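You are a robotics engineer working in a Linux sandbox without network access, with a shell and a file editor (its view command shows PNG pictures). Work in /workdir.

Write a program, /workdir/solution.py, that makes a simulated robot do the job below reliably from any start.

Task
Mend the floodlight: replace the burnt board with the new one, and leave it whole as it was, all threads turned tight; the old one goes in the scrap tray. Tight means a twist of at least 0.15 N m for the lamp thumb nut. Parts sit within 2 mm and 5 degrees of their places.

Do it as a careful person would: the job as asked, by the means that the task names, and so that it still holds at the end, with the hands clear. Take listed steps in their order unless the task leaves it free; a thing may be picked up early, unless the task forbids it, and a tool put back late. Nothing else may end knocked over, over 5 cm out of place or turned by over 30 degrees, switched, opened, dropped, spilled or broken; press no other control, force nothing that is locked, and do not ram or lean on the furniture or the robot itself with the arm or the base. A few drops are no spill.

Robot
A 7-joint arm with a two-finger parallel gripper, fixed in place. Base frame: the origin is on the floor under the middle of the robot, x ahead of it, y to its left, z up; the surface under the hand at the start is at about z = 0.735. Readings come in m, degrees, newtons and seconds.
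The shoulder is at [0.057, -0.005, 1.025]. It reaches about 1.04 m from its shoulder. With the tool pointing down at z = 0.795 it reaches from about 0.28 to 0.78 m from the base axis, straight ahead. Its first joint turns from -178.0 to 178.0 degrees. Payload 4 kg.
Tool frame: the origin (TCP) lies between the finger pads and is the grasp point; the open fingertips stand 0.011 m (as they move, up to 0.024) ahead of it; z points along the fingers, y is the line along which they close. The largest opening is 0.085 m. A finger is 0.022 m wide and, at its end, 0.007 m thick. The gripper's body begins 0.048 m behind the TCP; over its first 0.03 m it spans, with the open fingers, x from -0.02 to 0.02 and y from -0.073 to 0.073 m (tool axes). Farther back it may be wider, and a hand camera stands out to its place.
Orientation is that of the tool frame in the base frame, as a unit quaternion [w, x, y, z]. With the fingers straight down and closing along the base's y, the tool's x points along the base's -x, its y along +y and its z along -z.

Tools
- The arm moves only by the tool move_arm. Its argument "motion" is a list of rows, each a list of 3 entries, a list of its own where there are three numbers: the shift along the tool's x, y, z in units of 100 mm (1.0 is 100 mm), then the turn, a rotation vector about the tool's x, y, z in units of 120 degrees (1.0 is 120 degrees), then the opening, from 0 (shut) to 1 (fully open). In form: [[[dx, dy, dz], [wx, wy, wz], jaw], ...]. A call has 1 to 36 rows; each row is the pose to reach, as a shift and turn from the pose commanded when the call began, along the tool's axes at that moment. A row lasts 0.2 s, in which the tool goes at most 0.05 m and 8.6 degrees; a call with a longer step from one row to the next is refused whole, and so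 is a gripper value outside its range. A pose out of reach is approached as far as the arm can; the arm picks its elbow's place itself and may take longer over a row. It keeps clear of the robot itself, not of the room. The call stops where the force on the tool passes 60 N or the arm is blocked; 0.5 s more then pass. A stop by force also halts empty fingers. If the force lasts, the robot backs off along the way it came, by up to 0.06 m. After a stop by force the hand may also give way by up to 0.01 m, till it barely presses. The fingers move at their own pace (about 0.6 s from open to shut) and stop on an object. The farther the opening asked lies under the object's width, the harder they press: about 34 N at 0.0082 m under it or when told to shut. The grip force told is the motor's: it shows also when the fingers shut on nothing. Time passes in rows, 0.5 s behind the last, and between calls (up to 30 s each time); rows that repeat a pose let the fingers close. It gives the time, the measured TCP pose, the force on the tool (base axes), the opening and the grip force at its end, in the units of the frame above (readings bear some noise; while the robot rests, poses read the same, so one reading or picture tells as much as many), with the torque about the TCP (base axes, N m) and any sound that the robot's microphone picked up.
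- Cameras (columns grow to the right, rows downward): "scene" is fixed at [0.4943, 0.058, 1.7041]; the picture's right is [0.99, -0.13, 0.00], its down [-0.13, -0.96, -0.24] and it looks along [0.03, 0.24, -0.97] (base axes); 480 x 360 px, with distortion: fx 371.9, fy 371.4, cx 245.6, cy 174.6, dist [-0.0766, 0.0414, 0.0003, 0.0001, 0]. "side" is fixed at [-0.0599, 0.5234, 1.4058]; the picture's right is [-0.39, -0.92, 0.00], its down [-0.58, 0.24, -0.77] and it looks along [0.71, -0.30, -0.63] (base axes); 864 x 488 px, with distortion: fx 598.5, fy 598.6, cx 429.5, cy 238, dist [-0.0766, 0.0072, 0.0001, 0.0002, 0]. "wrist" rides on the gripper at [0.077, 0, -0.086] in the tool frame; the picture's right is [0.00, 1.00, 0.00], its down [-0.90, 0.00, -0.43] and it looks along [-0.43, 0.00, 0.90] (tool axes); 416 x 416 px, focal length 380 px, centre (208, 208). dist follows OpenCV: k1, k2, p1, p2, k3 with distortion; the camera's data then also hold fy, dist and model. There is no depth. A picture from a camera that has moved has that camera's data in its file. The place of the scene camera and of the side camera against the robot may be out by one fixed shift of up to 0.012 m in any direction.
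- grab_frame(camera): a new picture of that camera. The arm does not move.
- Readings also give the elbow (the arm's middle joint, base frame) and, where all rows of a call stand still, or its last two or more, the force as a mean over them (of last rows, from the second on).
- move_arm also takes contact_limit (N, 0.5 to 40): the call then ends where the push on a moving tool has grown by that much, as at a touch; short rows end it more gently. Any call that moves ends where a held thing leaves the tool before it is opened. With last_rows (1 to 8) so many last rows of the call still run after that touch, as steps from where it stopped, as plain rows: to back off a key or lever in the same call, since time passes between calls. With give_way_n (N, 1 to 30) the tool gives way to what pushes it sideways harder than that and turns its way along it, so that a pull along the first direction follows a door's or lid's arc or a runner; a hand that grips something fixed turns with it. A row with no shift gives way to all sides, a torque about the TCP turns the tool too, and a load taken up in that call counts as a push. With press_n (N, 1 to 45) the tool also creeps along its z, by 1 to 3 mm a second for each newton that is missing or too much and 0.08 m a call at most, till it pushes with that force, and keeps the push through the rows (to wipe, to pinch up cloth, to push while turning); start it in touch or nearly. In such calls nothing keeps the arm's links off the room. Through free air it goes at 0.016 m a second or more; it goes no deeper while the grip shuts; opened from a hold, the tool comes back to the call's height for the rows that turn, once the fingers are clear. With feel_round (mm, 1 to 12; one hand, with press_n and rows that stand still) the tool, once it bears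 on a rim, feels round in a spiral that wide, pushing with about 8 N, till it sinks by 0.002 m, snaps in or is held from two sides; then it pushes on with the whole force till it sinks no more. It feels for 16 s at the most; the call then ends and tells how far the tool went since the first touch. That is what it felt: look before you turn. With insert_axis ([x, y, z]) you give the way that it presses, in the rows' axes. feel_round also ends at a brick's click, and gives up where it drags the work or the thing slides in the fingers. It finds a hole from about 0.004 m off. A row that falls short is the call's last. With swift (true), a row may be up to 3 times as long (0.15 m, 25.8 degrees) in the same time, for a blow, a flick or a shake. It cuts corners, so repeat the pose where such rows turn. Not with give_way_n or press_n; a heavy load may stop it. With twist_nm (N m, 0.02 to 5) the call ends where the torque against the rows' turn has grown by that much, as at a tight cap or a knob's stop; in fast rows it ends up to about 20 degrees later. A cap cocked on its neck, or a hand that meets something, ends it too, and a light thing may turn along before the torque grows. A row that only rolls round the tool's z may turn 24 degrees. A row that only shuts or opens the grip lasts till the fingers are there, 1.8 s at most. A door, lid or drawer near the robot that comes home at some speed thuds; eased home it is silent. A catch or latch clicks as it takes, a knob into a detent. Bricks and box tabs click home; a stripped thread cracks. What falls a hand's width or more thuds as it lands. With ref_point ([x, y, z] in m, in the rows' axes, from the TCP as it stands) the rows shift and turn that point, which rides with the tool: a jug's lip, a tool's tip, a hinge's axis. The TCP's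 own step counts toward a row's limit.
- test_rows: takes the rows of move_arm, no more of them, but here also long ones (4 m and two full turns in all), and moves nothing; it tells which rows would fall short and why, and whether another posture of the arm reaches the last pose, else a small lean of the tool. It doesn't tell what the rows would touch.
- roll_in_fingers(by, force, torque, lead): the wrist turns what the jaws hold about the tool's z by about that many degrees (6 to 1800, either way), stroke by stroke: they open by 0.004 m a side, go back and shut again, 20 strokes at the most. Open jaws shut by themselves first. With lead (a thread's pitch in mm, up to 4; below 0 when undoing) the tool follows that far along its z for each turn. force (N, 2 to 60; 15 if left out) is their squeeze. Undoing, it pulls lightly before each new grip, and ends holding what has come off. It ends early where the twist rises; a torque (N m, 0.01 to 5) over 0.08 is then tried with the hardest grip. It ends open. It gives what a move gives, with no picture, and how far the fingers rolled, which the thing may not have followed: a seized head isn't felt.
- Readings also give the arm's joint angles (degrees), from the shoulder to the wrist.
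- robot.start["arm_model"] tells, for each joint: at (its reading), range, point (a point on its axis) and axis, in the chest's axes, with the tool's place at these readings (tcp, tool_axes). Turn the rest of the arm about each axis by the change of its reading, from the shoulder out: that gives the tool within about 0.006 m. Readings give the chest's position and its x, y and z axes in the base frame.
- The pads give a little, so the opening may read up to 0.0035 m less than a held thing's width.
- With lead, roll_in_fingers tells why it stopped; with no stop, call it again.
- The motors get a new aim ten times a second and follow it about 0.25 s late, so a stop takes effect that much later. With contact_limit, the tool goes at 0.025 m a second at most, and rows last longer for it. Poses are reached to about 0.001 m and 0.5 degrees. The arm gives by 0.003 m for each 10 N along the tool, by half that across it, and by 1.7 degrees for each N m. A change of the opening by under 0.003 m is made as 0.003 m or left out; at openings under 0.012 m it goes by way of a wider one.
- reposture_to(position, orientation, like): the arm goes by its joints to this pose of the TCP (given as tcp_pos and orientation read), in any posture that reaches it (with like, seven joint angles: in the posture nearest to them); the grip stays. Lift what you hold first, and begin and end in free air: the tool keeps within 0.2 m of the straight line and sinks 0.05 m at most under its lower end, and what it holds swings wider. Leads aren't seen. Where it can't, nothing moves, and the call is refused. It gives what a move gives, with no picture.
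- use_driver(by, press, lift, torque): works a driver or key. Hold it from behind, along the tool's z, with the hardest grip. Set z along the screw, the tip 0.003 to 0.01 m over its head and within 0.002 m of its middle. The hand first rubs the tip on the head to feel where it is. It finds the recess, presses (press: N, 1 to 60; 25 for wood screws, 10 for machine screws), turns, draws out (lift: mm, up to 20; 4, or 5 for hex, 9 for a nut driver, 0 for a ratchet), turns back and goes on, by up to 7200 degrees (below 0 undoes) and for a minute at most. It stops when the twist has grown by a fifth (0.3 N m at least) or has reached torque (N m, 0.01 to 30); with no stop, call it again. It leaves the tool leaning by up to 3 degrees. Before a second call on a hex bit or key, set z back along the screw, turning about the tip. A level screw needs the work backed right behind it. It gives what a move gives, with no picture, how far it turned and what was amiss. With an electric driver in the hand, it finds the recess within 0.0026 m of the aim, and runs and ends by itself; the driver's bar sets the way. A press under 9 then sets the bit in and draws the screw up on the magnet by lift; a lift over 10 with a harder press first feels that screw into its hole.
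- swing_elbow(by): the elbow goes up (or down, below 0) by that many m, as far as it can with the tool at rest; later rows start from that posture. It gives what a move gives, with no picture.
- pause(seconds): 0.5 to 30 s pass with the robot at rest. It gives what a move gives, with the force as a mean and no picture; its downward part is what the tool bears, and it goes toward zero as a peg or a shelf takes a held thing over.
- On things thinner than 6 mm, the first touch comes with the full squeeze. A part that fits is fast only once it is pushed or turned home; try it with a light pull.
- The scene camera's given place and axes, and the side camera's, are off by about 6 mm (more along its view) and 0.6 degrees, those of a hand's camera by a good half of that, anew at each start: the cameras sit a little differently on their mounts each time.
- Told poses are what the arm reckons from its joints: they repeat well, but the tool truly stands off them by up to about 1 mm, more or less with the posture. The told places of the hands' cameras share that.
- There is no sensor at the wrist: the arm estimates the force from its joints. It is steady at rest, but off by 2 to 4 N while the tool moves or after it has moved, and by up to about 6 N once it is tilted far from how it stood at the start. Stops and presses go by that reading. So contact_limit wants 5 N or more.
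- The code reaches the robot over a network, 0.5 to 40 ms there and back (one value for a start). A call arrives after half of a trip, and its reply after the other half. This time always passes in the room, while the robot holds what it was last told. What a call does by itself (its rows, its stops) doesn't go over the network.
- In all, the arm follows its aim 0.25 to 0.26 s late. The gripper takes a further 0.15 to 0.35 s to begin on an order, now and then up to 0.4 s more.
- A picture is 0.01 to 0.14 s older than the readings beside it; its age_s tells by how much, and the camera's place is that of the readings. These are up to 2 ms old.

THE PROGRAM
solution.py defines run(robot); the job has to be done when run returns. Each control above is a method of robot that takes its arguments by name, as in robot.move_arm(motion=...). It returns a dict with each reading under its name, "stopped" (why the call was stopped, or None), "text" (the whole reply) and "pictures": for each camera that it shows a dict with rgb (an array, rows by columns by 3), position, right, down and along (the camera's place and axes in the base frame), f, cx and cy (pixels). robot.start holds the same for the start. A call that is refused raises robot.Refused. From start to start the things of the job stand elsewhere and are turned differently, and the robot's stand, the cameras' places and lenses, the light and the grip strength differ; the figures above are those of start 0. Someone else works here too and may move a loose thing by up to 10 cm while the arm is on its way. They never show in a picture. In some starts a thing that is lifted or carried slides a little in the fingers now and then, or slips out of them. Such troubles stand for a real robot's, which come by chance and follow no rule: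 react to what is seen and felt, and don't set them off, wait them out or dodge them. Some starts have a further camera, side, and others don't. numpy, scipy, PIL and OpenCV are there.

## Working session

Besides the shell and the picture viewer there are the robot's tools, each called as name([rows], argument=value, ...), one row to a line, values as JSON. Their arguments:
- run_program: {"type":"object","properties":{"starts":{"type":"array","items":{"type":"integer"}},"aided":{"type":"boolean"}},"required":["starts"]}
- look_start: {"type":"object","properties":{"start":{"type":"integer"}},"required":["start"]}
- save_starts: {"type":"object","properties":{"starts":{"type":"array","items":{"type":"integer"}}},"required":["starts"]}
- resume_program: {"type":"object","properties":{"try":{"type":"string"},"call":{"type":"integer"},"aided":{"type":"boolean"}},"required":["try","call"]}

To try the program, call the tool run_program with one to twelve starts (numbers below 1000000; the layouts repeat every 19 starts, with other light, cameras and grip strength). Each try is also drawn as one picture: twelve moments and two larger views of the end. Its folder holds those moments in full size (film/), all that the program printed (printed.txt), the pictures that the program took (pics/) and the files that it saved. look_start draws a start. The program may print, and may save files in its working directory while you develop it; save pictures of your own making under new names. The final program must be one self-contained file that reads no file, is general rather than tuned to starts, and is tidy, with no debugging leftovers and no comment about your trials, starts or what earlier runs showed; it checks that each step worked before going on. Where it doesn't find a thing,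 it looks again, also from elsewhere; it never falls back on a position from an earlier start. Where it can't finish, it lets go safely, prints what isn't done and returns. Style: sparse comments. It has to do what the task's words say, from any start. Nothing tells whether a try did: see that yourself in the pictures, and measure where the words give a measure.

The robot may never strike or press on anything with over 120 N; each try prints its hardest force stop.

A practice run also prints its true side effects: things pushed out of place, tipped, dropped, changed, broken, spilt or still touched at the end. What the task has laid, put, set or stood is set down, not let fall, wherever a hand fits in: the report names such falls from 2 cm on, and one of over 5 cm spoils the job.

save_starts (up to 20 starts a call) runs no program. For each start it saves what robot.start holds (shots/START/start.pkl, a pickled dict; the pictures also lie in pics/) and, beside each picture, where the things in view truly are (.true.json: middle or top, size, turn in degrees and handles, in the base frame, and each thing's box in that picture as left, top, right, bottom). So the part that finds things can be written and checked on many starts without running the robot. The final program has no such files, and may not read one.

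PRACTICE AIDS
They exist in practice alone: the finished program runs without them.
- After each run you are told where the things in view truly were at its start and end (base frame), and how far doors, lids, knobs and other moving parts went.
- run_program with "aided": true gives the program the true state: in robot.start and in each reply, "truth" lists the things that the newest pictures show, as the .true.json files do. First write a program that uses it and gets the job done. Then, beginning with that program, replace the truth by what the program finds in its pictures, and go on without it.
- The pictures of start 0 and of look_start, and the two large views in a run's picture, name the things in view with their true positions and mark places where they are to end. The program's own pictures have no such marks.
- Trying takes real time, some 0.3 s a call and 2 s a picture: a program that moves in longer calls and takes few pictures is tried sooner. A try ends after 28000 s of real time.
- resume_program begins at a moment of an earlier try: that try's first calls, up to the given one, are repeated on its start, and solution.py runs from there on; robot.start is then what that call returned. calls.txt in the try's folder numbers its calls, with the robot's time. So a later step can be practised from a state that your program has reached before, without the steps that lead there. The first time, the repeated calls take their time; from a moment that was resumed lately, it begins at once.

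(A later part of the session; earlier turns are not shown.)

```bash
cd /workdir; sed -n 286,448p src/4_job.py
```

```text
                free &= (side > 80 * MM + shape.width / 2) | (np.abs(x) > 0.19) & (side > 0)
                free &= (distance > 0.26) & (distance < 0.68)
                if free.any():
                    best = np.where(free, np.hypot(x + 0.1, y - 0.13), np.inf).argmin()
                    return level(world.reshape(-1, 3)[best], self.lamp.yaw + 180 * (from_tray < 0))
        raise Trouble(f"there is no free place for the {shape.name}")

    def rack_spots(self, board):
        """Places on the parts rest that leave room for the fingers beside the new board."""
        if self.rack is None:
            return []
        way = np.sign(self.rack.inv().of(board.p)[0])
        spots = [self.arm.handy(self.rack @ level((way * x * MM, 0, 0), 90)) for x in (-117, -44, 29)]
        return [s for s in spots if gap_xy(s, board) > 70 * MM and self.overlap(s.of(FRAME.points) + UP * 10 * MM) < 0
                and self.arm.reaches(downward(s.p + UP * 60 * MM, 0))]


# ---------------------------------------------------------------- the job

STROKE = 288
NUT_OPENING = 34 * MM
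NUT_LIGHT_GRIP = 21.5 * MM
TIGHT = 0.33
NUDGES = np.array([(0, 0), (0, 0), (1.2, 0), (-1.2, 0), (0, 1.2), (0, -1.2), (2.2, 0), (-2.2, 0)]) * MM


@dataclass
class Grasp:
    tool: Pose
    opening: float
    overlap: float
    cost: float


class Repair(Bench):
    def survey(self):
        self.find_lamp()
        views = self.measure_lamp()
        seat, plates = self.lamp.at_height(self.table + SINK_TOP), []
        for shape, tips in ((BURNT_BOARD, -7), (SPACER, -6), (REFLECTOR, 2.5), (PANE, -6.5), (FRAME, -6)):
            ledge = seat.p[2] if plates and plates[-1].shape.width > shape.width else self.table + FIN_TOP
            seat = seat.moved(UP * shape.height)
            plates.append(Part(shape, seat, seat, tips * MM, ledge))
        self.burnt, *self.covers = plates
        seats = [self.lamp.nudged([x, 0, NUT.height, 0, 0, 0]) for x in (STUD_OFFSET, -STUD_OFFSET)]
        self.nuts = [Part(NUT, seat, seat, 2 * MM) for seat in seats]
        self.board = Part(NEW_BOARD, self.burnt.seat, self.lamp, self.burnt.tips, self.burnt.ledge)
        self.parts = plates + self.nuts + [self.board]

        self.find_tray(chain(views, self.looks_around(None)))
        if not any(self.sight(self.board, view, 1.0) for view in chain(views[:0:-1], self.looks_around(None))):
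            raise Trouble("the new board can't be found")
        between = (2 * self.board.pose.p + self.lamp.at_height(self.table).p) / 3
        views.append(self.look_at(between, OVERVIEW, self.board.pose.yaw))
        self.sight(self.board, views[-1])
        self.find_rack(views[-1], self.board.pose)
        for view in views:
            self.map_table(view)

        spacer, reflector, pane, frame = self.covers
        self.board.spot, spots = self.board.pose.moved(-UP * NEW_BOARD.height), self.rack_spots(self.board.pose)
        for part in [frame, pane, spacer] + self.nuts:
            part.spot = spots.pop(0) if spots else self.table_spot(part)
        reflector.spot = frame.spot.moved(UP * FRAME.height)

    # ---- picking up

    def best_grasp(self, part, pose, failed=()):
        """The way of gripping a part at `pose` that has most room; across its middle, if it can be."""
        shape, arm = part.shape, self.arm
        tip, floor = fingertip(shape.width), min(self.ground(pose)[1], pose.p[2] - shape.height)
        if part.on_studs:
            floor = part.ledge + len(failed) * MM
        if shape.round:
            ways = list(product(range(-180, 180, 15), (0,), (0, 7) if shape is NUT else (0, 3)))
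        else:
            ways = list(product((0, 180), (0,) if part.is_nut else (0, 10, -10, 20, -20, 40, -40),
                                (0, max(0.0, 0.8 - part.tips / MM))))
        grasps = []
        for spin, along, lift in ways:
            tool = pose @ downward([along * MM, 0, part.tips + lift * MM - shape.height + tip], spin)
            awkward = abs(wrap(tool.yaw - arm.azimuth(tool))) > 165
            tool = arm.leaned(tool.moved(UP * 45 * MM), tip).moved(-UP * 45 * MM)
            tool = self.clear_of_floor(tool, shape, floor)
            tried = sum(gap_xy(tool, other) < 6 * MM and abs(wrap(tool.yaw - other.yaw)) < 25 for other in failed)
            for play in (9, 5):
                opening = shape.width + play * MM
                overlap = 0.0 if part.on_studs else self.overlap(tool.of(hand_points(opening)), part)
                cost = (max(overlap, 20 * overlap) / MM + 0.3 * abs(along) + 0.7 * lift - play
                        + 5 * tried ** 2 + 15 * awkward
                        + abs(wrap(tool.yaw - self.lamp.yaw)) / 90 + abs(wrap(tool.yaw - arm.aim.yaw)) / 200)
                grasps.append(Grasp(tool, opening, overlap, cost))
        return min(grasps, key=lambda g: g.cost)

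    def clear_of_floor(self, tool, shape, floor):
        half = shape.width / 2 + 4 * MM
        lowest = tool.of(box_corners((-11 * MM, 11 * MM), (-half, half), [fingertip(shape.width)]))[:, 2].min()
        return tool.moved(UP * max(0.0, floor + 0.7 * MM - lowest))

    def way_out(self, part):
        """The shortest free shift over the table that lets the hand get round a plate."""
        shape = part.shape
        outline = part.pose.of(shape.points[shape.roles == RIM]) - UP * (shape.height - 1 * MM)
        away = np.degrees(np.arctan2(*(part.pose.p - self.lamp.p)[1::-1]))
        for distance, angle in product((30, 45, 60, 80), (0, 30, -30, 60, -60, 90, -90)):
            shift = turn(UP, away + angle)[:, 0] * distance * MM
            swept = np.vstack([outline + t * shift for t in (0.5, 0.75, 1)])
            if (self.overlap(swept, part) < 1 * MM and self.is_bare(part.pose.moved(shift).p[None])
                    and self.best_grasp(part, part.pose.moved(0.7 * shift)).overlap < 0):
                return shift
        return None

    def drag_clear(self, part):
        """Draw a plate to a freer place with the fingertips on it; False if it has no way to go."""
        arm, opening = self.arm, 21 * MM
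        shift = self.way_out(part)
        if shift is None:
            return False
        hand, tip = hand_points(opening), fingertip(opening)
        tools = [downward(part.pose.p + UP * tip, part.pose.yaw + spin) for spin in (-90, 90, -60, 60, -120, 120)]
        tool = min((t for t in tools if abs(wrap(t.yaw - arm.azimuth(t))) < 165),
                   key=lambda t: self.overlap(t.of(hand), part))
        if self.travel(tool.moved(UP * 15 * MM), opening):
            on_top = arm.feel_to(self.ground(part.pose)[1] + tip + 1.5 * MM, 6, 25 * MM)
            rows = [(arm.aim, opening)] * 4 + arm.path(arm.aim, arm.aim.moved(shift), 3 * MM)
            arm.run(rows, **({"press_n": 8} if on_top else {}))
            arm.aim = arm.tool
        self.rise()
        self.locate(part)
        return True

    def move_nuts_from(self, plate):
        near = [nut for nut in self.nuts if not nut.on_studs and plate.shape.covers(plate.pose, nut.pose.p, 45 * MM)]
        for nut in near:
            nut.spot = self.table_spot(nut)
            self.carry(nut, self.park, lambda part: part.parked)
        return bool(near)

    def pick_up(self, part):
        arm, failed = self.arm, []
        for _ in range(14):
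            shape, expected = part.shape, part.seat if part.seated else part.pose
            grasp = self.best_grasp(part, expected, failed)
            hemmed_in = grasp.overlap > 1 * MM and not part.is_nut and part.pose.p[2] < self.table + 32 * MM
            if hemmed_in and (self.drag_clear(part) or self.move_nuts_from(part)):
                continue
            hover = max(part.pose.p[2] + 15 * MM, self.table + 38 * MM) + fingertip(grasp.opening)
            self.travel(grasp.tool.at_height(hover), grasp.opening)
            if not self.sight(part, self.eye.look()):
                failed.append(grasp.tool)
                self.locate(part)
                continue
            found = part.seat if part.seated else part.pose
            change = expected.inv() @ found
            leeway = 8 if part.is_nut else 2.5
            if part.shape is not shape or norm(change.p) > 4 * MM or max(abs(change.yaw), change.tilt) > leeway:
                continue
            tool = Pose(grasp.tool.p + found.p - expected.p, turn(UP, change.yaw) @ grasp.tool.R)
            arm.go(tool.at_height(arm.aim.p[2]), grasp.opening)
            if arm.feel_to(tool.p[2], 8, 4 * MM) < 1.5 * MM:
                seen = fit(self.eye.look(), shape, part.pose, freedom(z=1, tilt=1))
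                if seen.good(0.45, 0.4) and gap_xy(seen.pose, part.pose) < 3 * MM:
                    arm.grip(0)
```

```bash
cd /workdir; cat src/1_geometry.py
```

```text
"""Replace the burnt board of a floodlight with the new one."""
from contextlib import suppress
from dataclasses import dataclass
from functools import partial
from itertools import chain, product

import cv2
import numpy as np
from numpy.linalg import norm
from scipy.spatial.transform import Rotation

MM = 0.001
UP = np.array([0.0, 0.0, 1.0])
TABLE_ABOUT = 0.735

# Heights over the table.
FIN_TOP = 24 * MM
SINK_TOP = 38 * MM
FRAME_TOP = 80 * MM
STUD_TOP = 88 * MM
RACK_FLOOR = 4 * MM
RACK_TOP = 12 * MM
TRAY_FLOOR = 4 * MM
TRAVEL = 135 * MM
OVERVIEW = 250 * MM

STUD_OFFSET = 50 * MM
PITCH = 1 * MM


class Trouble(Exception):
    """A step that can't be completed."""


# ---------------------------------------------------------------- geometry

class Pose:
    def __init__(self, p=(0, 0, 0), R=np.eye(3)):
        self.p = np.array(p, float)
        self.R = np.array(R, float)

    def __matmul__(self, other):
        return Pose(self.of(other.p), self.R @ other.R)

    def of(self, points):
        return np.asarray(points) @ self.R.T + self.p

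    def inv(self):
        return Pose(-self.R.T @ self.p, self.R.T)

    def moved(self, shift):
        return Pose(self.p + shift, self.R)

    def at_height(self, z):
        return Pose([*self.p[:2], z], self.R)

    def nudged(self, d):
        """Shifted by d[:3] and turned by d[3:] in its own axes."""
        return self @ Pose(d[:3], Rotation.from_rotvec(d[3:6]).as_matrix())

    @property
    def yaw(self):
        return np.degrees(np.arctan2(self.R[1, 0], self.R[0, 0]))

    @property
    def tilt(self):
        return np.degrees(np.arccos(min(1.0, abs(self.R[2, 2]))))


def turn(axis, degrees):
    return Rotation.from_rotvec(np.asarray(axis, float) * degrees, degrees=True).as_matrix()


def level(p, yaw=0.0):
    return Pose(p, turn(UP, yaw))


def wrap(degrees, period=360.0):
    return (degrees + period / 2) % period - period / 2


def unit(v):
    return v / np.maximum(norm(v, axis=-1, keepdims=True), 1e-12)


def gap_xy(a, b):
    return float(norm(a.p[:2] - b.p[:2]))


def box_corners(xs, ys, zs):
    return np.array([[x, y, z] for x in xs for y in ys for z in zs], float)


def fingertip(opening):
    """How far the fingertips stand ahead of the TCP."""
    return np.sqrt(0.05715 ** 2 - (opening / 2 - 0.006) ** 2) - 0.03285


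# ---------------------------------------------------------------- the things
# Shapes are given in mm, from the middle of the top face, with x along the length.

MARK, RIM, FOOT = 0, 1, 2


def ring(x, y, r, z=0.0, role=MARK, step=2.0):
    a = np.linspace(0, 2 * np.pi, max(12, int(2 * np.pi * r / step)), endpoint=False)
    return [(x + r * c, y + r * s, z, c, s, role) for c, s in zip(np.cos(a), np.sin(a))]


def lines(half_x, y, z=0.0, role=MARK, step=2.0):
    xs = np.linspace(-half_x, half_x, int(2 * half_x / step) + 1)
    return [(x, s * y, z, 0, s, role) for s in (-1, 1) for x in xs]


def oblong(length, width, corner, z=0.0, role=MARK, step=2.0):
    ends = lines(width / 2 - corner, length / 2, z, role, step / 1.5)
    return (lines(length / 2 - corner, width / 2, z, role, step)
            + [(y, x, z, ny, nx, role) for x, y, z, nx, ny, role in ends])


def slab(length, width, height, corner):
    return oblong(length, width, corner, 0, RIM) + oblong(length, width, corner, -height, FOOT)


def knob(x, z, collar=0.0):
    """A thumb nut's head and its hole, which ends in the collar if that is on top."""
    return (ring(x, 0, 12.35, z - collar, RIM, 1.3) + ring(x, 0, 12.35, z - collar - 9.5, FOOT, 1.3)
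            + ring(x, 0, 3.1, z, MARK, 1.0))


def arcs(x, radius, angles):
    """The upper and the lower rim of a face of a thumb nut that stands on its edge."""
    return [(x, side * radius * np.sin(a), up * radius * np.cos(a) - 12.2, np.sign(x), 0, role)
            for up, role in ((1, RIM), (-1, FOOT)) for side in (-1, 1) for a in np.radians(angles)]


def spots(radius):
    return [e for x in (-28, 0, 28) for e in ring(x, 0, radius)]


def dots(xs, ys, z=0.0):
    return [(x, y, z) for x in xs for y in ys]


class Shape:
    """Edges and coloured places of a thing; with a tint, it is known by the outline of that tint."""

    def __init__(self, name, size, edges, colours, bodies=(), tint=None):
        edges = np.array(edges, float)
        self.name = name
        self.length, self.width, self.height = np.array(size) * MM
        self.points = edges[:, :3] * MM
        self.normals = np.column_stack([edges[:, 3:5], np.zeros(len(edges))])
        self.roles = edges[:, 5]
        self.colours = {k: np.array(v, float) * MM for k, v in colours.items()}
        self.bodies = [np.array(b, float) * MM for b in bodies]
        self.round = self.length == self.width
        self.tint = tint
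        self.wall = 0.0 if self.length < 30 * MM or tint else -self.points[self.roles == FOOT, 2].min(initial=0.0)

    def corners(self, margin=0.0):
        x, y = self.length / 2 + margin, self.width / 2 + margin
        return box_corners((-x, x), (-y, y), (-self.height, 0))

    def covers(self, pose, points, margin=0.0):
        return (np.abs(pose.inv().of(points)[..., :2]) < [self.length / 2 + margin, self.width / 2 + margin]).all(-1)


def plate(name, width, height, corner, edges, colours):
    holes = ring(-50, 0, 3.8, step=1.2) + ring(50, 0, 3.8, step=1.2)
    return Shape(name, (116, width, height), slab(116, width, height, corner) + holes + edges, colours)


ALONG = range(-50, 51, 10)
WINDOW = oblong(84, 36, 1.5)
TRACKS = lines(38, 17.8, step=4) + lines(38, 20.2, step=4)
NUT_FACE = [(8 * np.cos(a), 8 * np.sin(a), 0) for a in np.arange(12) * np.pi / 6]

FRAME = plate("front frame", 56, 8, 1.5, WINDOW, {"yellow": dots(ALONG, (-23, 23))})
PANE = Shape("cover pane", (116, 50, 6), slab(116, 50, 6, 4), {"green": dots(ALONG, (-19, -9, 9, 19))}, tint="green")
REFLECTOR = plate("reflector block", 54, 18, 4, spots(13), {"grey": dots(ALONG, (-20, 20))})
SPACER = plate("spacer plate", 48, 7, 4, spots(9), {"red": dots(ALONG, (-17, 17))})
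NEW_BOARD = plate("new board", 52, 3, 4, spots(6.2) + TRACKS,
                  {"yellow": dots((-30, -26, -2, 2, 26, 30), (-2, 2)), "grey": dots(ALONG, (-12, 12))})
BURNT_BOARD = plate("burnt board", 52, 3, 4, spots(12.5),
                    {"wood": dots((-32, -24, -4, 4, 24, 32), (-15.5, 15.5)),
                     "grey": dots((-53, -47, 47, 53), (-14, 14))})
BURNT_BACK = plate(BURNT_BOARD.name, 52, 3, 4, [], {"grey": dots((-30, -26, -2, 2, 26, 30), (-2, 2))})
NUT = Shape("thumb nut", (24.4, 24.4, 14), knob(0, 0), {"dark": NUT_FACE})
NUT_OVER = Shape(NUT.name, (24.4, 24.4, 14), knob(0, 0, 4.5) + ring(0, 0, 7, step=1.3), {"dark": NUT_FACE})
NUT_ON_EDGE = Shape(NUT.name, (18.5, 24.4, 24.4),
                    arcs(-4.75, 12.2, range(3, 60, 6)) + arcs(4.75, 12.2, range(39, 60, 5))
                    + arcs(9.25, 7, range(5, 50, 10)) + lines(3.6, 12.75, -12.2, step=0.9),
                    {"dark": dots((-2, 2), (-8, -4, 0, 4, 8), -8)})
HEAD_DEPTH = {NUT: 4.75 * MM, NUT_OVER: 9.25 * MM, NUT_ON_EDGE: 12.2 * MM}
RACK = Shape("parts rest", (290, 90, 12),
             lines(143, 27, step=5) + lines(143, 33, step=5)
             + oblong(290, 90, 2, -8, RIM, 5) + oblong(290, 90, 2, -12, FOOT, 5),
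             {"wood": dots(range(-135, 136, 15), (-18, 0, 18), -8)})
TRAY = Shape("scrap tray", (170, 100, 24), oblong(170.4, 100.4, 9, 0, RIM, 4) + oblong(168.4, 98.4, 9, -19, FOOT, 4),
             {"red": dots((-70, -55, -40, -25, 25, 40, 55, 70), (-36, -18, 0, 18, 36), -10)}, tint="red")

SCREWS = [e for x in (-70, 70) for y in (-27, 27) for e in ring(x, y, 3.5, -74.2, step=1.2)]
STACK_BODY = [(-58, -28, -76), (58, 28, -8.5)]
NUT_BODIES = [[(x - 10.5, -10.5, 0.5), (x + 10.5, 10.5, 13.5)] for x in (-50, 50)]
LAMP = Shape("floodlight", (154, 72, 80),
             [e for e in slab(116, 56, 8, 1.5) + WINDOW if np.hypot(abs(e[0]) - 50, e[1]) > 14]
             + knob(-50, 14) + knob(50, 14) + SCREWS,
             {"yellow": dots(range(-30, 31, 10), (-23, 23)),
              "dark": [(x + dx, y, 14) for x, y, _ in NUT_FACE for dx in (-50, 50)]},
             [STACK_BODY] + NUT_BODIES)
LAMP_FOOT = Shape("floodlight's foot", (154, 72, 80), SCREWS, {"dark": dots((-72, 72), (-12, 0, 12), -76)},
                  [STACK_BODY])
```

```bash
cd /workdir; cat src/2_vision.py
```

```text
# ---------------------------------------------------------------- vision

class View:
    """A picture with the pose of its camera."""

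    def __init__(self, picture, cast=None):
        self.told = Pose(picture["position"],
                         Rotation.from_matrix(np.column_stack(
                             [picture[k] for k in ("right", "down", "along")])).as_matrix())
        self.camera = self.told
        self.focal = np.array([picture["f"], picture.get("fy", picture["f"])])
        self.centre = np.array([picture["cx"], picture["cy"]]) - 0.5
        self.dist = np.array(picture.get("dist", np.zeros(5)), float)
        raw = np.asarray(picture["rgb"], np.float32)
        self.image = cv2.GaussianBlur(raw, (0, 0), 0.8)
        self.soft = cv2.GaussianBlur(raw, (0, 0), 1.3)
        self.clear = np.ones(raw.shape[:2], np.float32)
        pixels = self.soft[::3, ::3].reshape(-1, 3)
        plain = (np.ptp(pixels, axis=1) < 0.2 * pixels.mean(1)) & (pixels.mean(1) > 60)
        self.grey = np.median(pixels[plain] if plain.sum() > 200 else pixels, axis=0)
        self.cast = self.grey / self.grey.mean() if cast is None else cast
        r, g, b = np.moveaxis(np.float32(self.image / self.cast), -1, 0)
        # What lies under the pane shows through it, but hardly changes its greenness.
        green = 1.16 * g - 0.87 * r - 0.29 * b
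        self.tints = {None: self.image,
                      "green": np.dstack([np.maximum(green, 0.3 * green - 2)] * 3),
                      "red": np.dstack([16 * np.clip((r - g) / (r + g + 20), 0, 0.3)] * 3)}
        self.noise = {tint: float(np.median(norm(np.diff(image, axis=1), axis=2))) + 0.3
                      for tint, image in self.tints.items()}

    def project(self, points, camera=None):
        camera = camera or self.camera
        q = (points - camera.p) @ camera.R
        xy = q[..., :2] / np.maximum(q[..., 2:], 5 * MM)
        if self.dist.any():
            k1, k2, p1, p2, k3 = self.dist
            x, y = xy[..., 0], xy[..., 1]
            r2 = np.minimum(x * x + y * y, 1.5)
            k = 1 + r2 * (k1 + r2 * (k2 + r2 * k3))
            xy = np.stack([x * k + 2 * p1 * x * y + p2 * (r2 + 2 * x * x),
                           y * k + p1 * (r2 + 2 * y * y) + 2 * p2 * x * y], -1)
        return xy * self.focal + self.centre

    def footprint(self, z):
        """Where the rays along the picture's border meet the plane at height z."""
        h, w = self.clear.shape
        uv = np.array([(u, v) for u in (0, w / 2, w) for v in (0, h / 2, h)])
        rays = np.column_stack([(uv - self.centre) / self.focal, np.ones(len(uv))]) @ self.camera.R.T
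        return self.camera.p + rays * ((z - self.camera.p[2]) / np.minimum(rays[:, 2], -0.05))[:, None]

    def on_ray(self, point, z):
        """The point at height z that the picture shows in the same place."""
        return point + (self.camera.p - point) * (z - point[2]) / (self.camera.p[2] - point[2])

    def hide(self, points, margin=3):
        hull = cv2.convexHull(np.round(self.project(points)).astype(np.int32))
        cv2.fillConvexPoly(self.clear, hull, 0)
        cv2.polylines(self.clear, [hull], True, 0, 2 * margin)

    def shows(self, uv):
        return sample(self.clear, uv, cv2.BORDER_CONSTANT) > 0.99

    def is_colour(self, rgb, name):
        r, g, b = np.moveaxis(rgb / self.cast + 1.0, -1, 0)
        light = (r + g + b) / 3 / self.grey.mean()
        if name == "yellow":
            return (b < 0.62 * g) & (g > 0.66 * r) & (g < 1.02 * r)
        if name == "red":
            return (g < 0.64 * r) & (b < 0.66 * r)
        if name == "wood":
            return (b > 0.45 * g) & (b < 0.88 * g) & (g > 0.66 * r) & (g < 0.93 * r)
        if name == "green":
            return (g > 1.035 * r) & (g > 0.512 * (r + b)) & (g < 1.4 * r) & (light > 0.4)
        plain = (np.abs(r - g) < 0.13 * g + 3) & (np.abs(b - g) < 0.13 * g + 3)
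        if name == "dark":
            return plain & (light < 0.68)
        return plain & (light > 0.45)


def sample(image, uv, border=cv2.BORDER_REPLICATE):
    grid = np.ascontiguousarray(uv.reshape(len(uv), -1, 2), np.float32)
    out = cv2.remap(image, grid, None, cv2.INTER_LINEAR, borderMode=border)
    return out.reshape(uv.shape[:-1] + image.shape[2:])


def behind(points, eye, body):
    """Which points the box `body` hides from the eye."""
    ray = eye - points
    ray = np.where(np.abs(ray) < 1e-9, 1e-9, ray)
    a, b = (body[0] - points) / ray, (body[1] - points) / ray
    enter, leave = np.minimum(a, b).max(1), np.maximum(a, b).min(1)
    return (enter < leave) & (enter > 0)


@dataclass
class Edges:
    points: np.ndarray
    normals: np.ndarray
    seen_at: np.ndarray
    offsets: np.ndarray
    weights: np.ndarray
    share_in_view: float

    @property
    def hits(self):
        return (np.abs(self.offsets) < 1.1) & (self.weights > 0.5)


def measure_edges(view, shape, pose, reach):
    """Look across each expected edge, up to `reach` pixels, for the true one."""
    eye = pose.inv().of(view.camera.p)
    sight = unit(eye - shape.points)
    facing = (sight * shape.normals).sum(1)
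    wall_pixels = facing * shape.wall * view.focal[0] / norm(eye)
    use = np.where(shape.roles == RIM, (facing <= 0) | (wall_pixels > 6), (shape.roles == MARK) | (facing > 0))
    for body in shape.bodies:
        own = ((shape.points > body[0] - 2.5 * MM) & (shape.points < body[1] + 2.5 * MM)).all(1)
        use &= own | ~behind(shape.points, eye, body)
    points, normals = shape.points[use], shape.normals[use]
    uv = view.project(pose.of(points))
    along = unit(view.project(pose.of(points + np.cross(UP, normals) * 0.1 * MM)) - uv)
    across = along[:, ::-1] * [1, -1]
    shown = view.shows(uv + 2 * across) & view.shows(uv - 2 * across)
    if not shown.any():
        return Edges(points[shown], uv[shown], uv[shown], np.zeros(0), np.zeros(0), 0.0)
    points, uv, along, across = points[shown], uv[shown], along[shown], across[shown]
    steps = np.arange(-reach - 1, reach + 1.01, 0.5)
    line = uv[:, None] + steps[:, None] * across[:, None]
    image, noise = view.tints[shape.tint], view.noise[shape.tint]
    profile = sum(sample(image, line + k * along[:, None]) for k in (-1.5, 0, 1.5)) / 3
    slope = norm(profile[:, 2:] - profile[:, :-2], axis=2)
    left, mid, right = slope[:, :-2], slope[:, 1:-1], slope[:, 2:]
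    steps = steps[2:-2]
    strength = mid ** 2 / (mid ** 2 + (2.0 * noise) ** 2)
    merit = ((mid >= left) & (mid >= right)) * strength * mid ** 0.35 * np.exp(-(steps / reach) ** 2)
    i = np.arange(len(points)), merit.argmax(1)
    offsets = steps[i[1]] + 0.25 * (left[i] - right[i]) / np.minimum(left[i] - 2 * mid[i] + right[i], -1e-6)
    offsets = np.clip(offsets, -reach, reach)
    weights = np.where(merit[i] > 0, strength[i], 0.0)
    return Edges(points, across, uv + offsets[:, None] * across, offsets, weights, float(shown.mean()))


def solve(misses, weights, spread, start, scale):
    """Robust least squares; `spread` tells how far each unknown may stray from zero."""
    x = start.copy()
    for _ in range(3):
        r = misses(x)
        jac = np.column_stack([(misses(x + 1e-5 * e) - r) / 1e-5 for e in np.eye(len(x))])
        w = weights / (1 + (r / scale) ** 2) ** 2 / 4.0
        x = x - np.linalg.solve(jac.T @ (jac * w[:, None]) + np.diag(spread ** -2.0),
                                jac.T @ (w * r) + x / spread ** 2)
    return x


def edge_misses(view, edges, pose, camera=None):
    return ((view.project(pose.of(edges.points), camera) - edges.seen_at) * edges.normals).sum(1)


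def freedom(xy=20.0, z=0.01, tilt=0.001, yaw=10.0):
    return np.array([xy * MM, xy * MM, z * MM, *np.radians([tilt, tilt, yaw])])


LOOSE = freedom(z=10, tilt=6)


@dataclass
class Sighting:
    shape: Shape
    pose: Pose
    edges: float
    colour: float
    share_in_view: float

    @property
    def merit(self):
        return self.edges * self.colour * min(1.0, self.share_in_view / 0.7)

    def good(self, edges=0.55, share=0.55):
        return self.edges > edges and self.colour > (0.4 if self.edges > 0.88 else 0.6) and self.share_in_view > share


def best_first(sightings):
    return sorted(sightings, key=lambda s: -s.merit)


def judge(view, shape, pose):
    edges = measure_edges(view, shape, pose, 3)
    if len(edges.points) < 10:
        return Sighting(shape, pose, 0.0, 0.0, 0.0)
    shares = []
    for name, places in shape.colours.items():
        uv = view.project(pose.of(places))
        shown = view.shows(uv)
        shares.append(view.is_colour(sample(view.soft, uv), name)[shown].mean() if shown.any() else 0.0)
    return Sighting(shape, pose, float(edges.hits.mean()), float(min(shares)), edges.share_in_view)


def fit(view, shape, pose, spread, reaches=(7, 5, 3, 2)):
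    """Bring the shape's edges onto those of the picture."""
    d = np.zeros(6)
    for reach in reaches:
        edges = measure_edges(view, shape, pose.nudged(d), reach)
        if len(edges.points) < 10:
            break
        d = solve(lambda x: edge_misses(view, edges, pose.nudged(x)), edges.weights, spread, d, reach / 2)
    return judge(view, shape, pose.nudged(d))


def fit_leaning(view, seen):
    """A clearly better sighting of a plate that doesn't lie level, or else the given one."""
    best = seen
    for _ in range(3):
        if best.edges > 0.9:
            break
        starts = [best.pose.nudged([0, 0, 0, *np.radians([roll, pitch, 0])])
                  for roll, pitch in ((0, 0), (0, -14), (0, 14), (-14, 0), (14, 0))]
        best = max([best] + [fit(view, seen.shape, start, freedom(z=15, tilt=12), (24, 16, 11, 7, 5, 3, 2))
                             for start in starts], key=lambda s: s.merit)
    return best if best.good(max(0.85, seen.edges + 0.12), 0.72) else seen


def fit_posture(view, seen, floor):
    """A nut that is roughly where it was seen: upright, upside down or on its edge."""
    head = seen.pose.of([0, 0, -HEAD_DEPTH[seen.shape]])
    over = fit(view, NUT_OVER, level(head + UP * HEAD_DEPTH[NUT_OVER]), freedom(z=10))
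    if over.good(0.68):
        return over
    upright = seen if seen.shape is NUT else fit(view, NUT, level(head + UP * HEAD_DEPTH[NUT]), LOOSE)
    if upright.good(0.8):
        return upright
    top = view.on_ray(head, floor + 12.2 * MM) + UP * 12.2 * MM
    on_edge = [fit(view, NUT_ON_EDGE, level(top, yaw), freedom(), (9, 7, 5, 3, 2)) for yaw in range(0, 360, 20)]
    return best_first([upright] + [s for s in on_edge if s.good(0.75)])[0]


class TopView:
    """A picture redrawn from above, true to scale on the plane at height z."""

    def __init__(self, view, z, cell, low, high):
        self.z, self.cell, self.low = z, cell, np.asarray(low)
        x, y = np.meshgrid(np.arange(low[0], high[0], cell), np.arange(low[1], high[1], cell))
        uv = view.project(np.stack([x, y, np.full_like(x, z)], -1))
        fine = view.focal[0] * cell / (view.camera.p[2] - z)
        self.image = sample(cv2.GaussianBlur(view.image, (0, 0), max(0.1, 0.35 * fine)), uv)
        self.shown = view.shows(uv)

    def directions(self):
        """Edge directions as doubled angles; their length is near 1 on a clear edge."""
        gx, gy = (cv2.Sobel(self.image, cv2.CV_32F, *d) for d in ((1, 0), (0, 1)))
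        xx, yy, xy = (gx * gx).sum(2), (gy * gy).sum(2), (gx * gy).sum(2)
        total = xx + yy + 8 * np.median((xx + yy)[self.shown]) + 100
        inner = cv2.erode(self.shown.astype(np.uint8), np.ones((3, 3), np.uint8))
        return [cv2.GaussianBlur((inner * c / total).astype(np.float32), (0, 0), 0.8)
                for c in (xx - yy, 2 * xy)]


def correlate(field, cells, weights):
    reach = int(np.abs(cells).max()) + 1
    kernel = np.zeros((2 * reach + 1,) * 2, np.float32)
    index = np.round(cells).astype(int) + reach
    np.add.at(kernel, (index[:, 1], index[:, 0]), weights / len(cells))
    return cv2.filter2D(field, -1, kernel, borderType=cv2.BORDER_CONSTANT)


def candidates(view, shape, z, near=None, radius=1.0, yaw=None, count=4):
    """The likeliest level poses of a shape whose top is at height z."""
    seen = view.footprint(z)[:, :2]
    middle = np.zeros(2) if near is None else near[:2]
    radius += shape.length / 2
    low, high = np.maximum(seen.min(0), middle - radius), np.minimum(seen.max(0), middle + radius)
    cell = max(min(shape.length / 70, 3 * MM), 0.8 * MM, 0.8 * (view.camera.p[2] - z) / view.focal[0])
    if (high - low < 20 * cell).any():
        return []
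    top = TopView(view, z, cell, low, high)
    if top.shown.sum() < 100:
        return []
    cos2, sin2 = top.directions()
    paint = {k: (view.is_colour(top.image, k) & top.shown).astype(np.float32) for k in shape.colours}
    upper = (shape.roles != FOOT) & (shape.points[:, 2] > -15 * MM)
    step = np.degrees(3.5 * cell / shape.length)
    yaws = [0.0] if shape.round else np.arange(0, 180, step) if yaw is None else yaw + np.arange(-9, 10, step)
    best, best_yaw = np.zeros_like(cos2), np.zeros_like(cos2)
    for a in yaws:
        R = turn(UP, a)
        cells = (shape.points[upper] @ R.T)[:, :2] / cell
        nx, ny, _ = (shape.normals[upper] @ R.T).T
        score = correlate(cos2, cells, nx * nx - ny * ny) + correlate(sin2, cells, 2 * nx * ny)
        colour = sum(correlate(paint[k], (places @ R.T)[:, :2] / cell, 1.0) for k, places in shape.colours.items())
        score = np.maximum(score, 0) * (0.15 + colour / len(paint))
        best_yaw[score > best] = a
        best = np.maximum(best, score)
    poses = []
    while len(poses) < count and best.max() > 0.06:
        row, col = np.unravel_index(best.argmax(), best.shape)
        poses.append(level([low[0] + col * cell, low[1] + row * cell, z], float(best_yaw[row, col])))
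        cv2.circle(best, (int(col), int(row)), int(shape.width / 5 / cell) + 1, 0, -1)
    return poses


def detect(view, shape, heights, spread, **where):
    """Fitted sightings of a shape, the best one first."""
    return best_first(fit(view, shape, pose, spread) for z in heights for pose in candidates(view, shape, z, **where))


def detect_tray(view, z, near):
    """The tray's pose, if three of its sides show; the search starts where it would cover most red."""
    cell, radius = 4 * MM, 0.5
    top = TopView(view, z - 10 * MM, cell, near[:2] - radius, near[:2] + radius)
    paint = np.float32(top.shown * (2 * view.is_colour(top.image, "red") - 1))
    area = np.array(dots(range(-87, 88, 2), range(-51, 52, 2))) * MM
    scores = np.array([correlate(paint, (area @ turn(UP, yaw).T)[:, :2] / cell, 1.0) for yaw in range(0, 180, 5)])
    k, row, col = np.unravel_index(scores.argmax(), scores.shape)
    guess = level([*(top.low + cell * np.array([col, row])), z], 5.0 * k)
    seen = fit(view, TRAY, guess, freedom(), (16, 11, 7, 5, 3, 2))
    edges = measure_edges(view, TRAY, seen.pose, 3)
    outward = edges.points[edges.hits, :2] / [TRAY.length / 2, TRAY.width / 2]
    per_side = (np.hstack([outward, -outward]) > 0.97).sum(0)
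    return seen.pose if seen.good(0.78, 0.3) and (per_side > 5).sum() >= 3 else None


def hide_fingers(view, tool, opening, margin):
    half, tip = opening / 2, fingertip(opening)
    for side in (-1, 1):
        for x, ys, zs in ((11, (0, 7.5), (0, -39)), (13.5, (2, 14), (-4, -45)), (19, (2, 38), (-27, -50))):
            corners = box_corners((-x * MM, x * MM), side * (half + np.array(ys) * MM), tip + np.array(zs) * MM)
            view.hide(tool.of(corners), margin)


def calibrate(views, lamp):
    """The hand camera's mount error, the lamp's pose and the misfit in pixels, from views of the whole lamp."""
    spread = np.concatenate([freedom(), [6 * MM] * 3, np.radians([0.8] * 3)])
    x, sets, z = np.zeros(12), [], lamp.p[2]
    for view in views:
        view.camera = view.told
        for height in z + np.array([0, -6, 6, -12, 12]) * MM:
            found = detect(view, LAMP, [height], freedom(z=8, tilt=0.6), near=lamp.p, radius=0.03, yaw=lamp.yaw)
            if found and found[0].edges > 0.65:
                sets.append((view, measure_edges(view, LAMP, found[0].pose, 2)))
                z = found[0].pose.p[2]
                break
    if len(sets) < 4:
        return x[6:], lamp, np.inf

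    def misses(x):
        return np.concatenate([edge_misses(v, e, lamp.nudged(x[:6]), v.told.nudged(x[6:])) for v, e in sets])

    for scales in ((100, 10, 2), (2, 1.2), (1.2,)):
        for scale in scales:
            x = solve(misses, np.concatenate([e.weights for _, e in sets]), spread, x, scale)
        for view in views:
            view.camera = view.told.nudged(x[6:])
        sets = [(view, measure_edges(view, LAMP, lamp.nudged(x[:6]), 3)) for view in views]
    return x[6:], lamp.nudged(x[:6]), float(np.median(np.abs(misses(x))))
```

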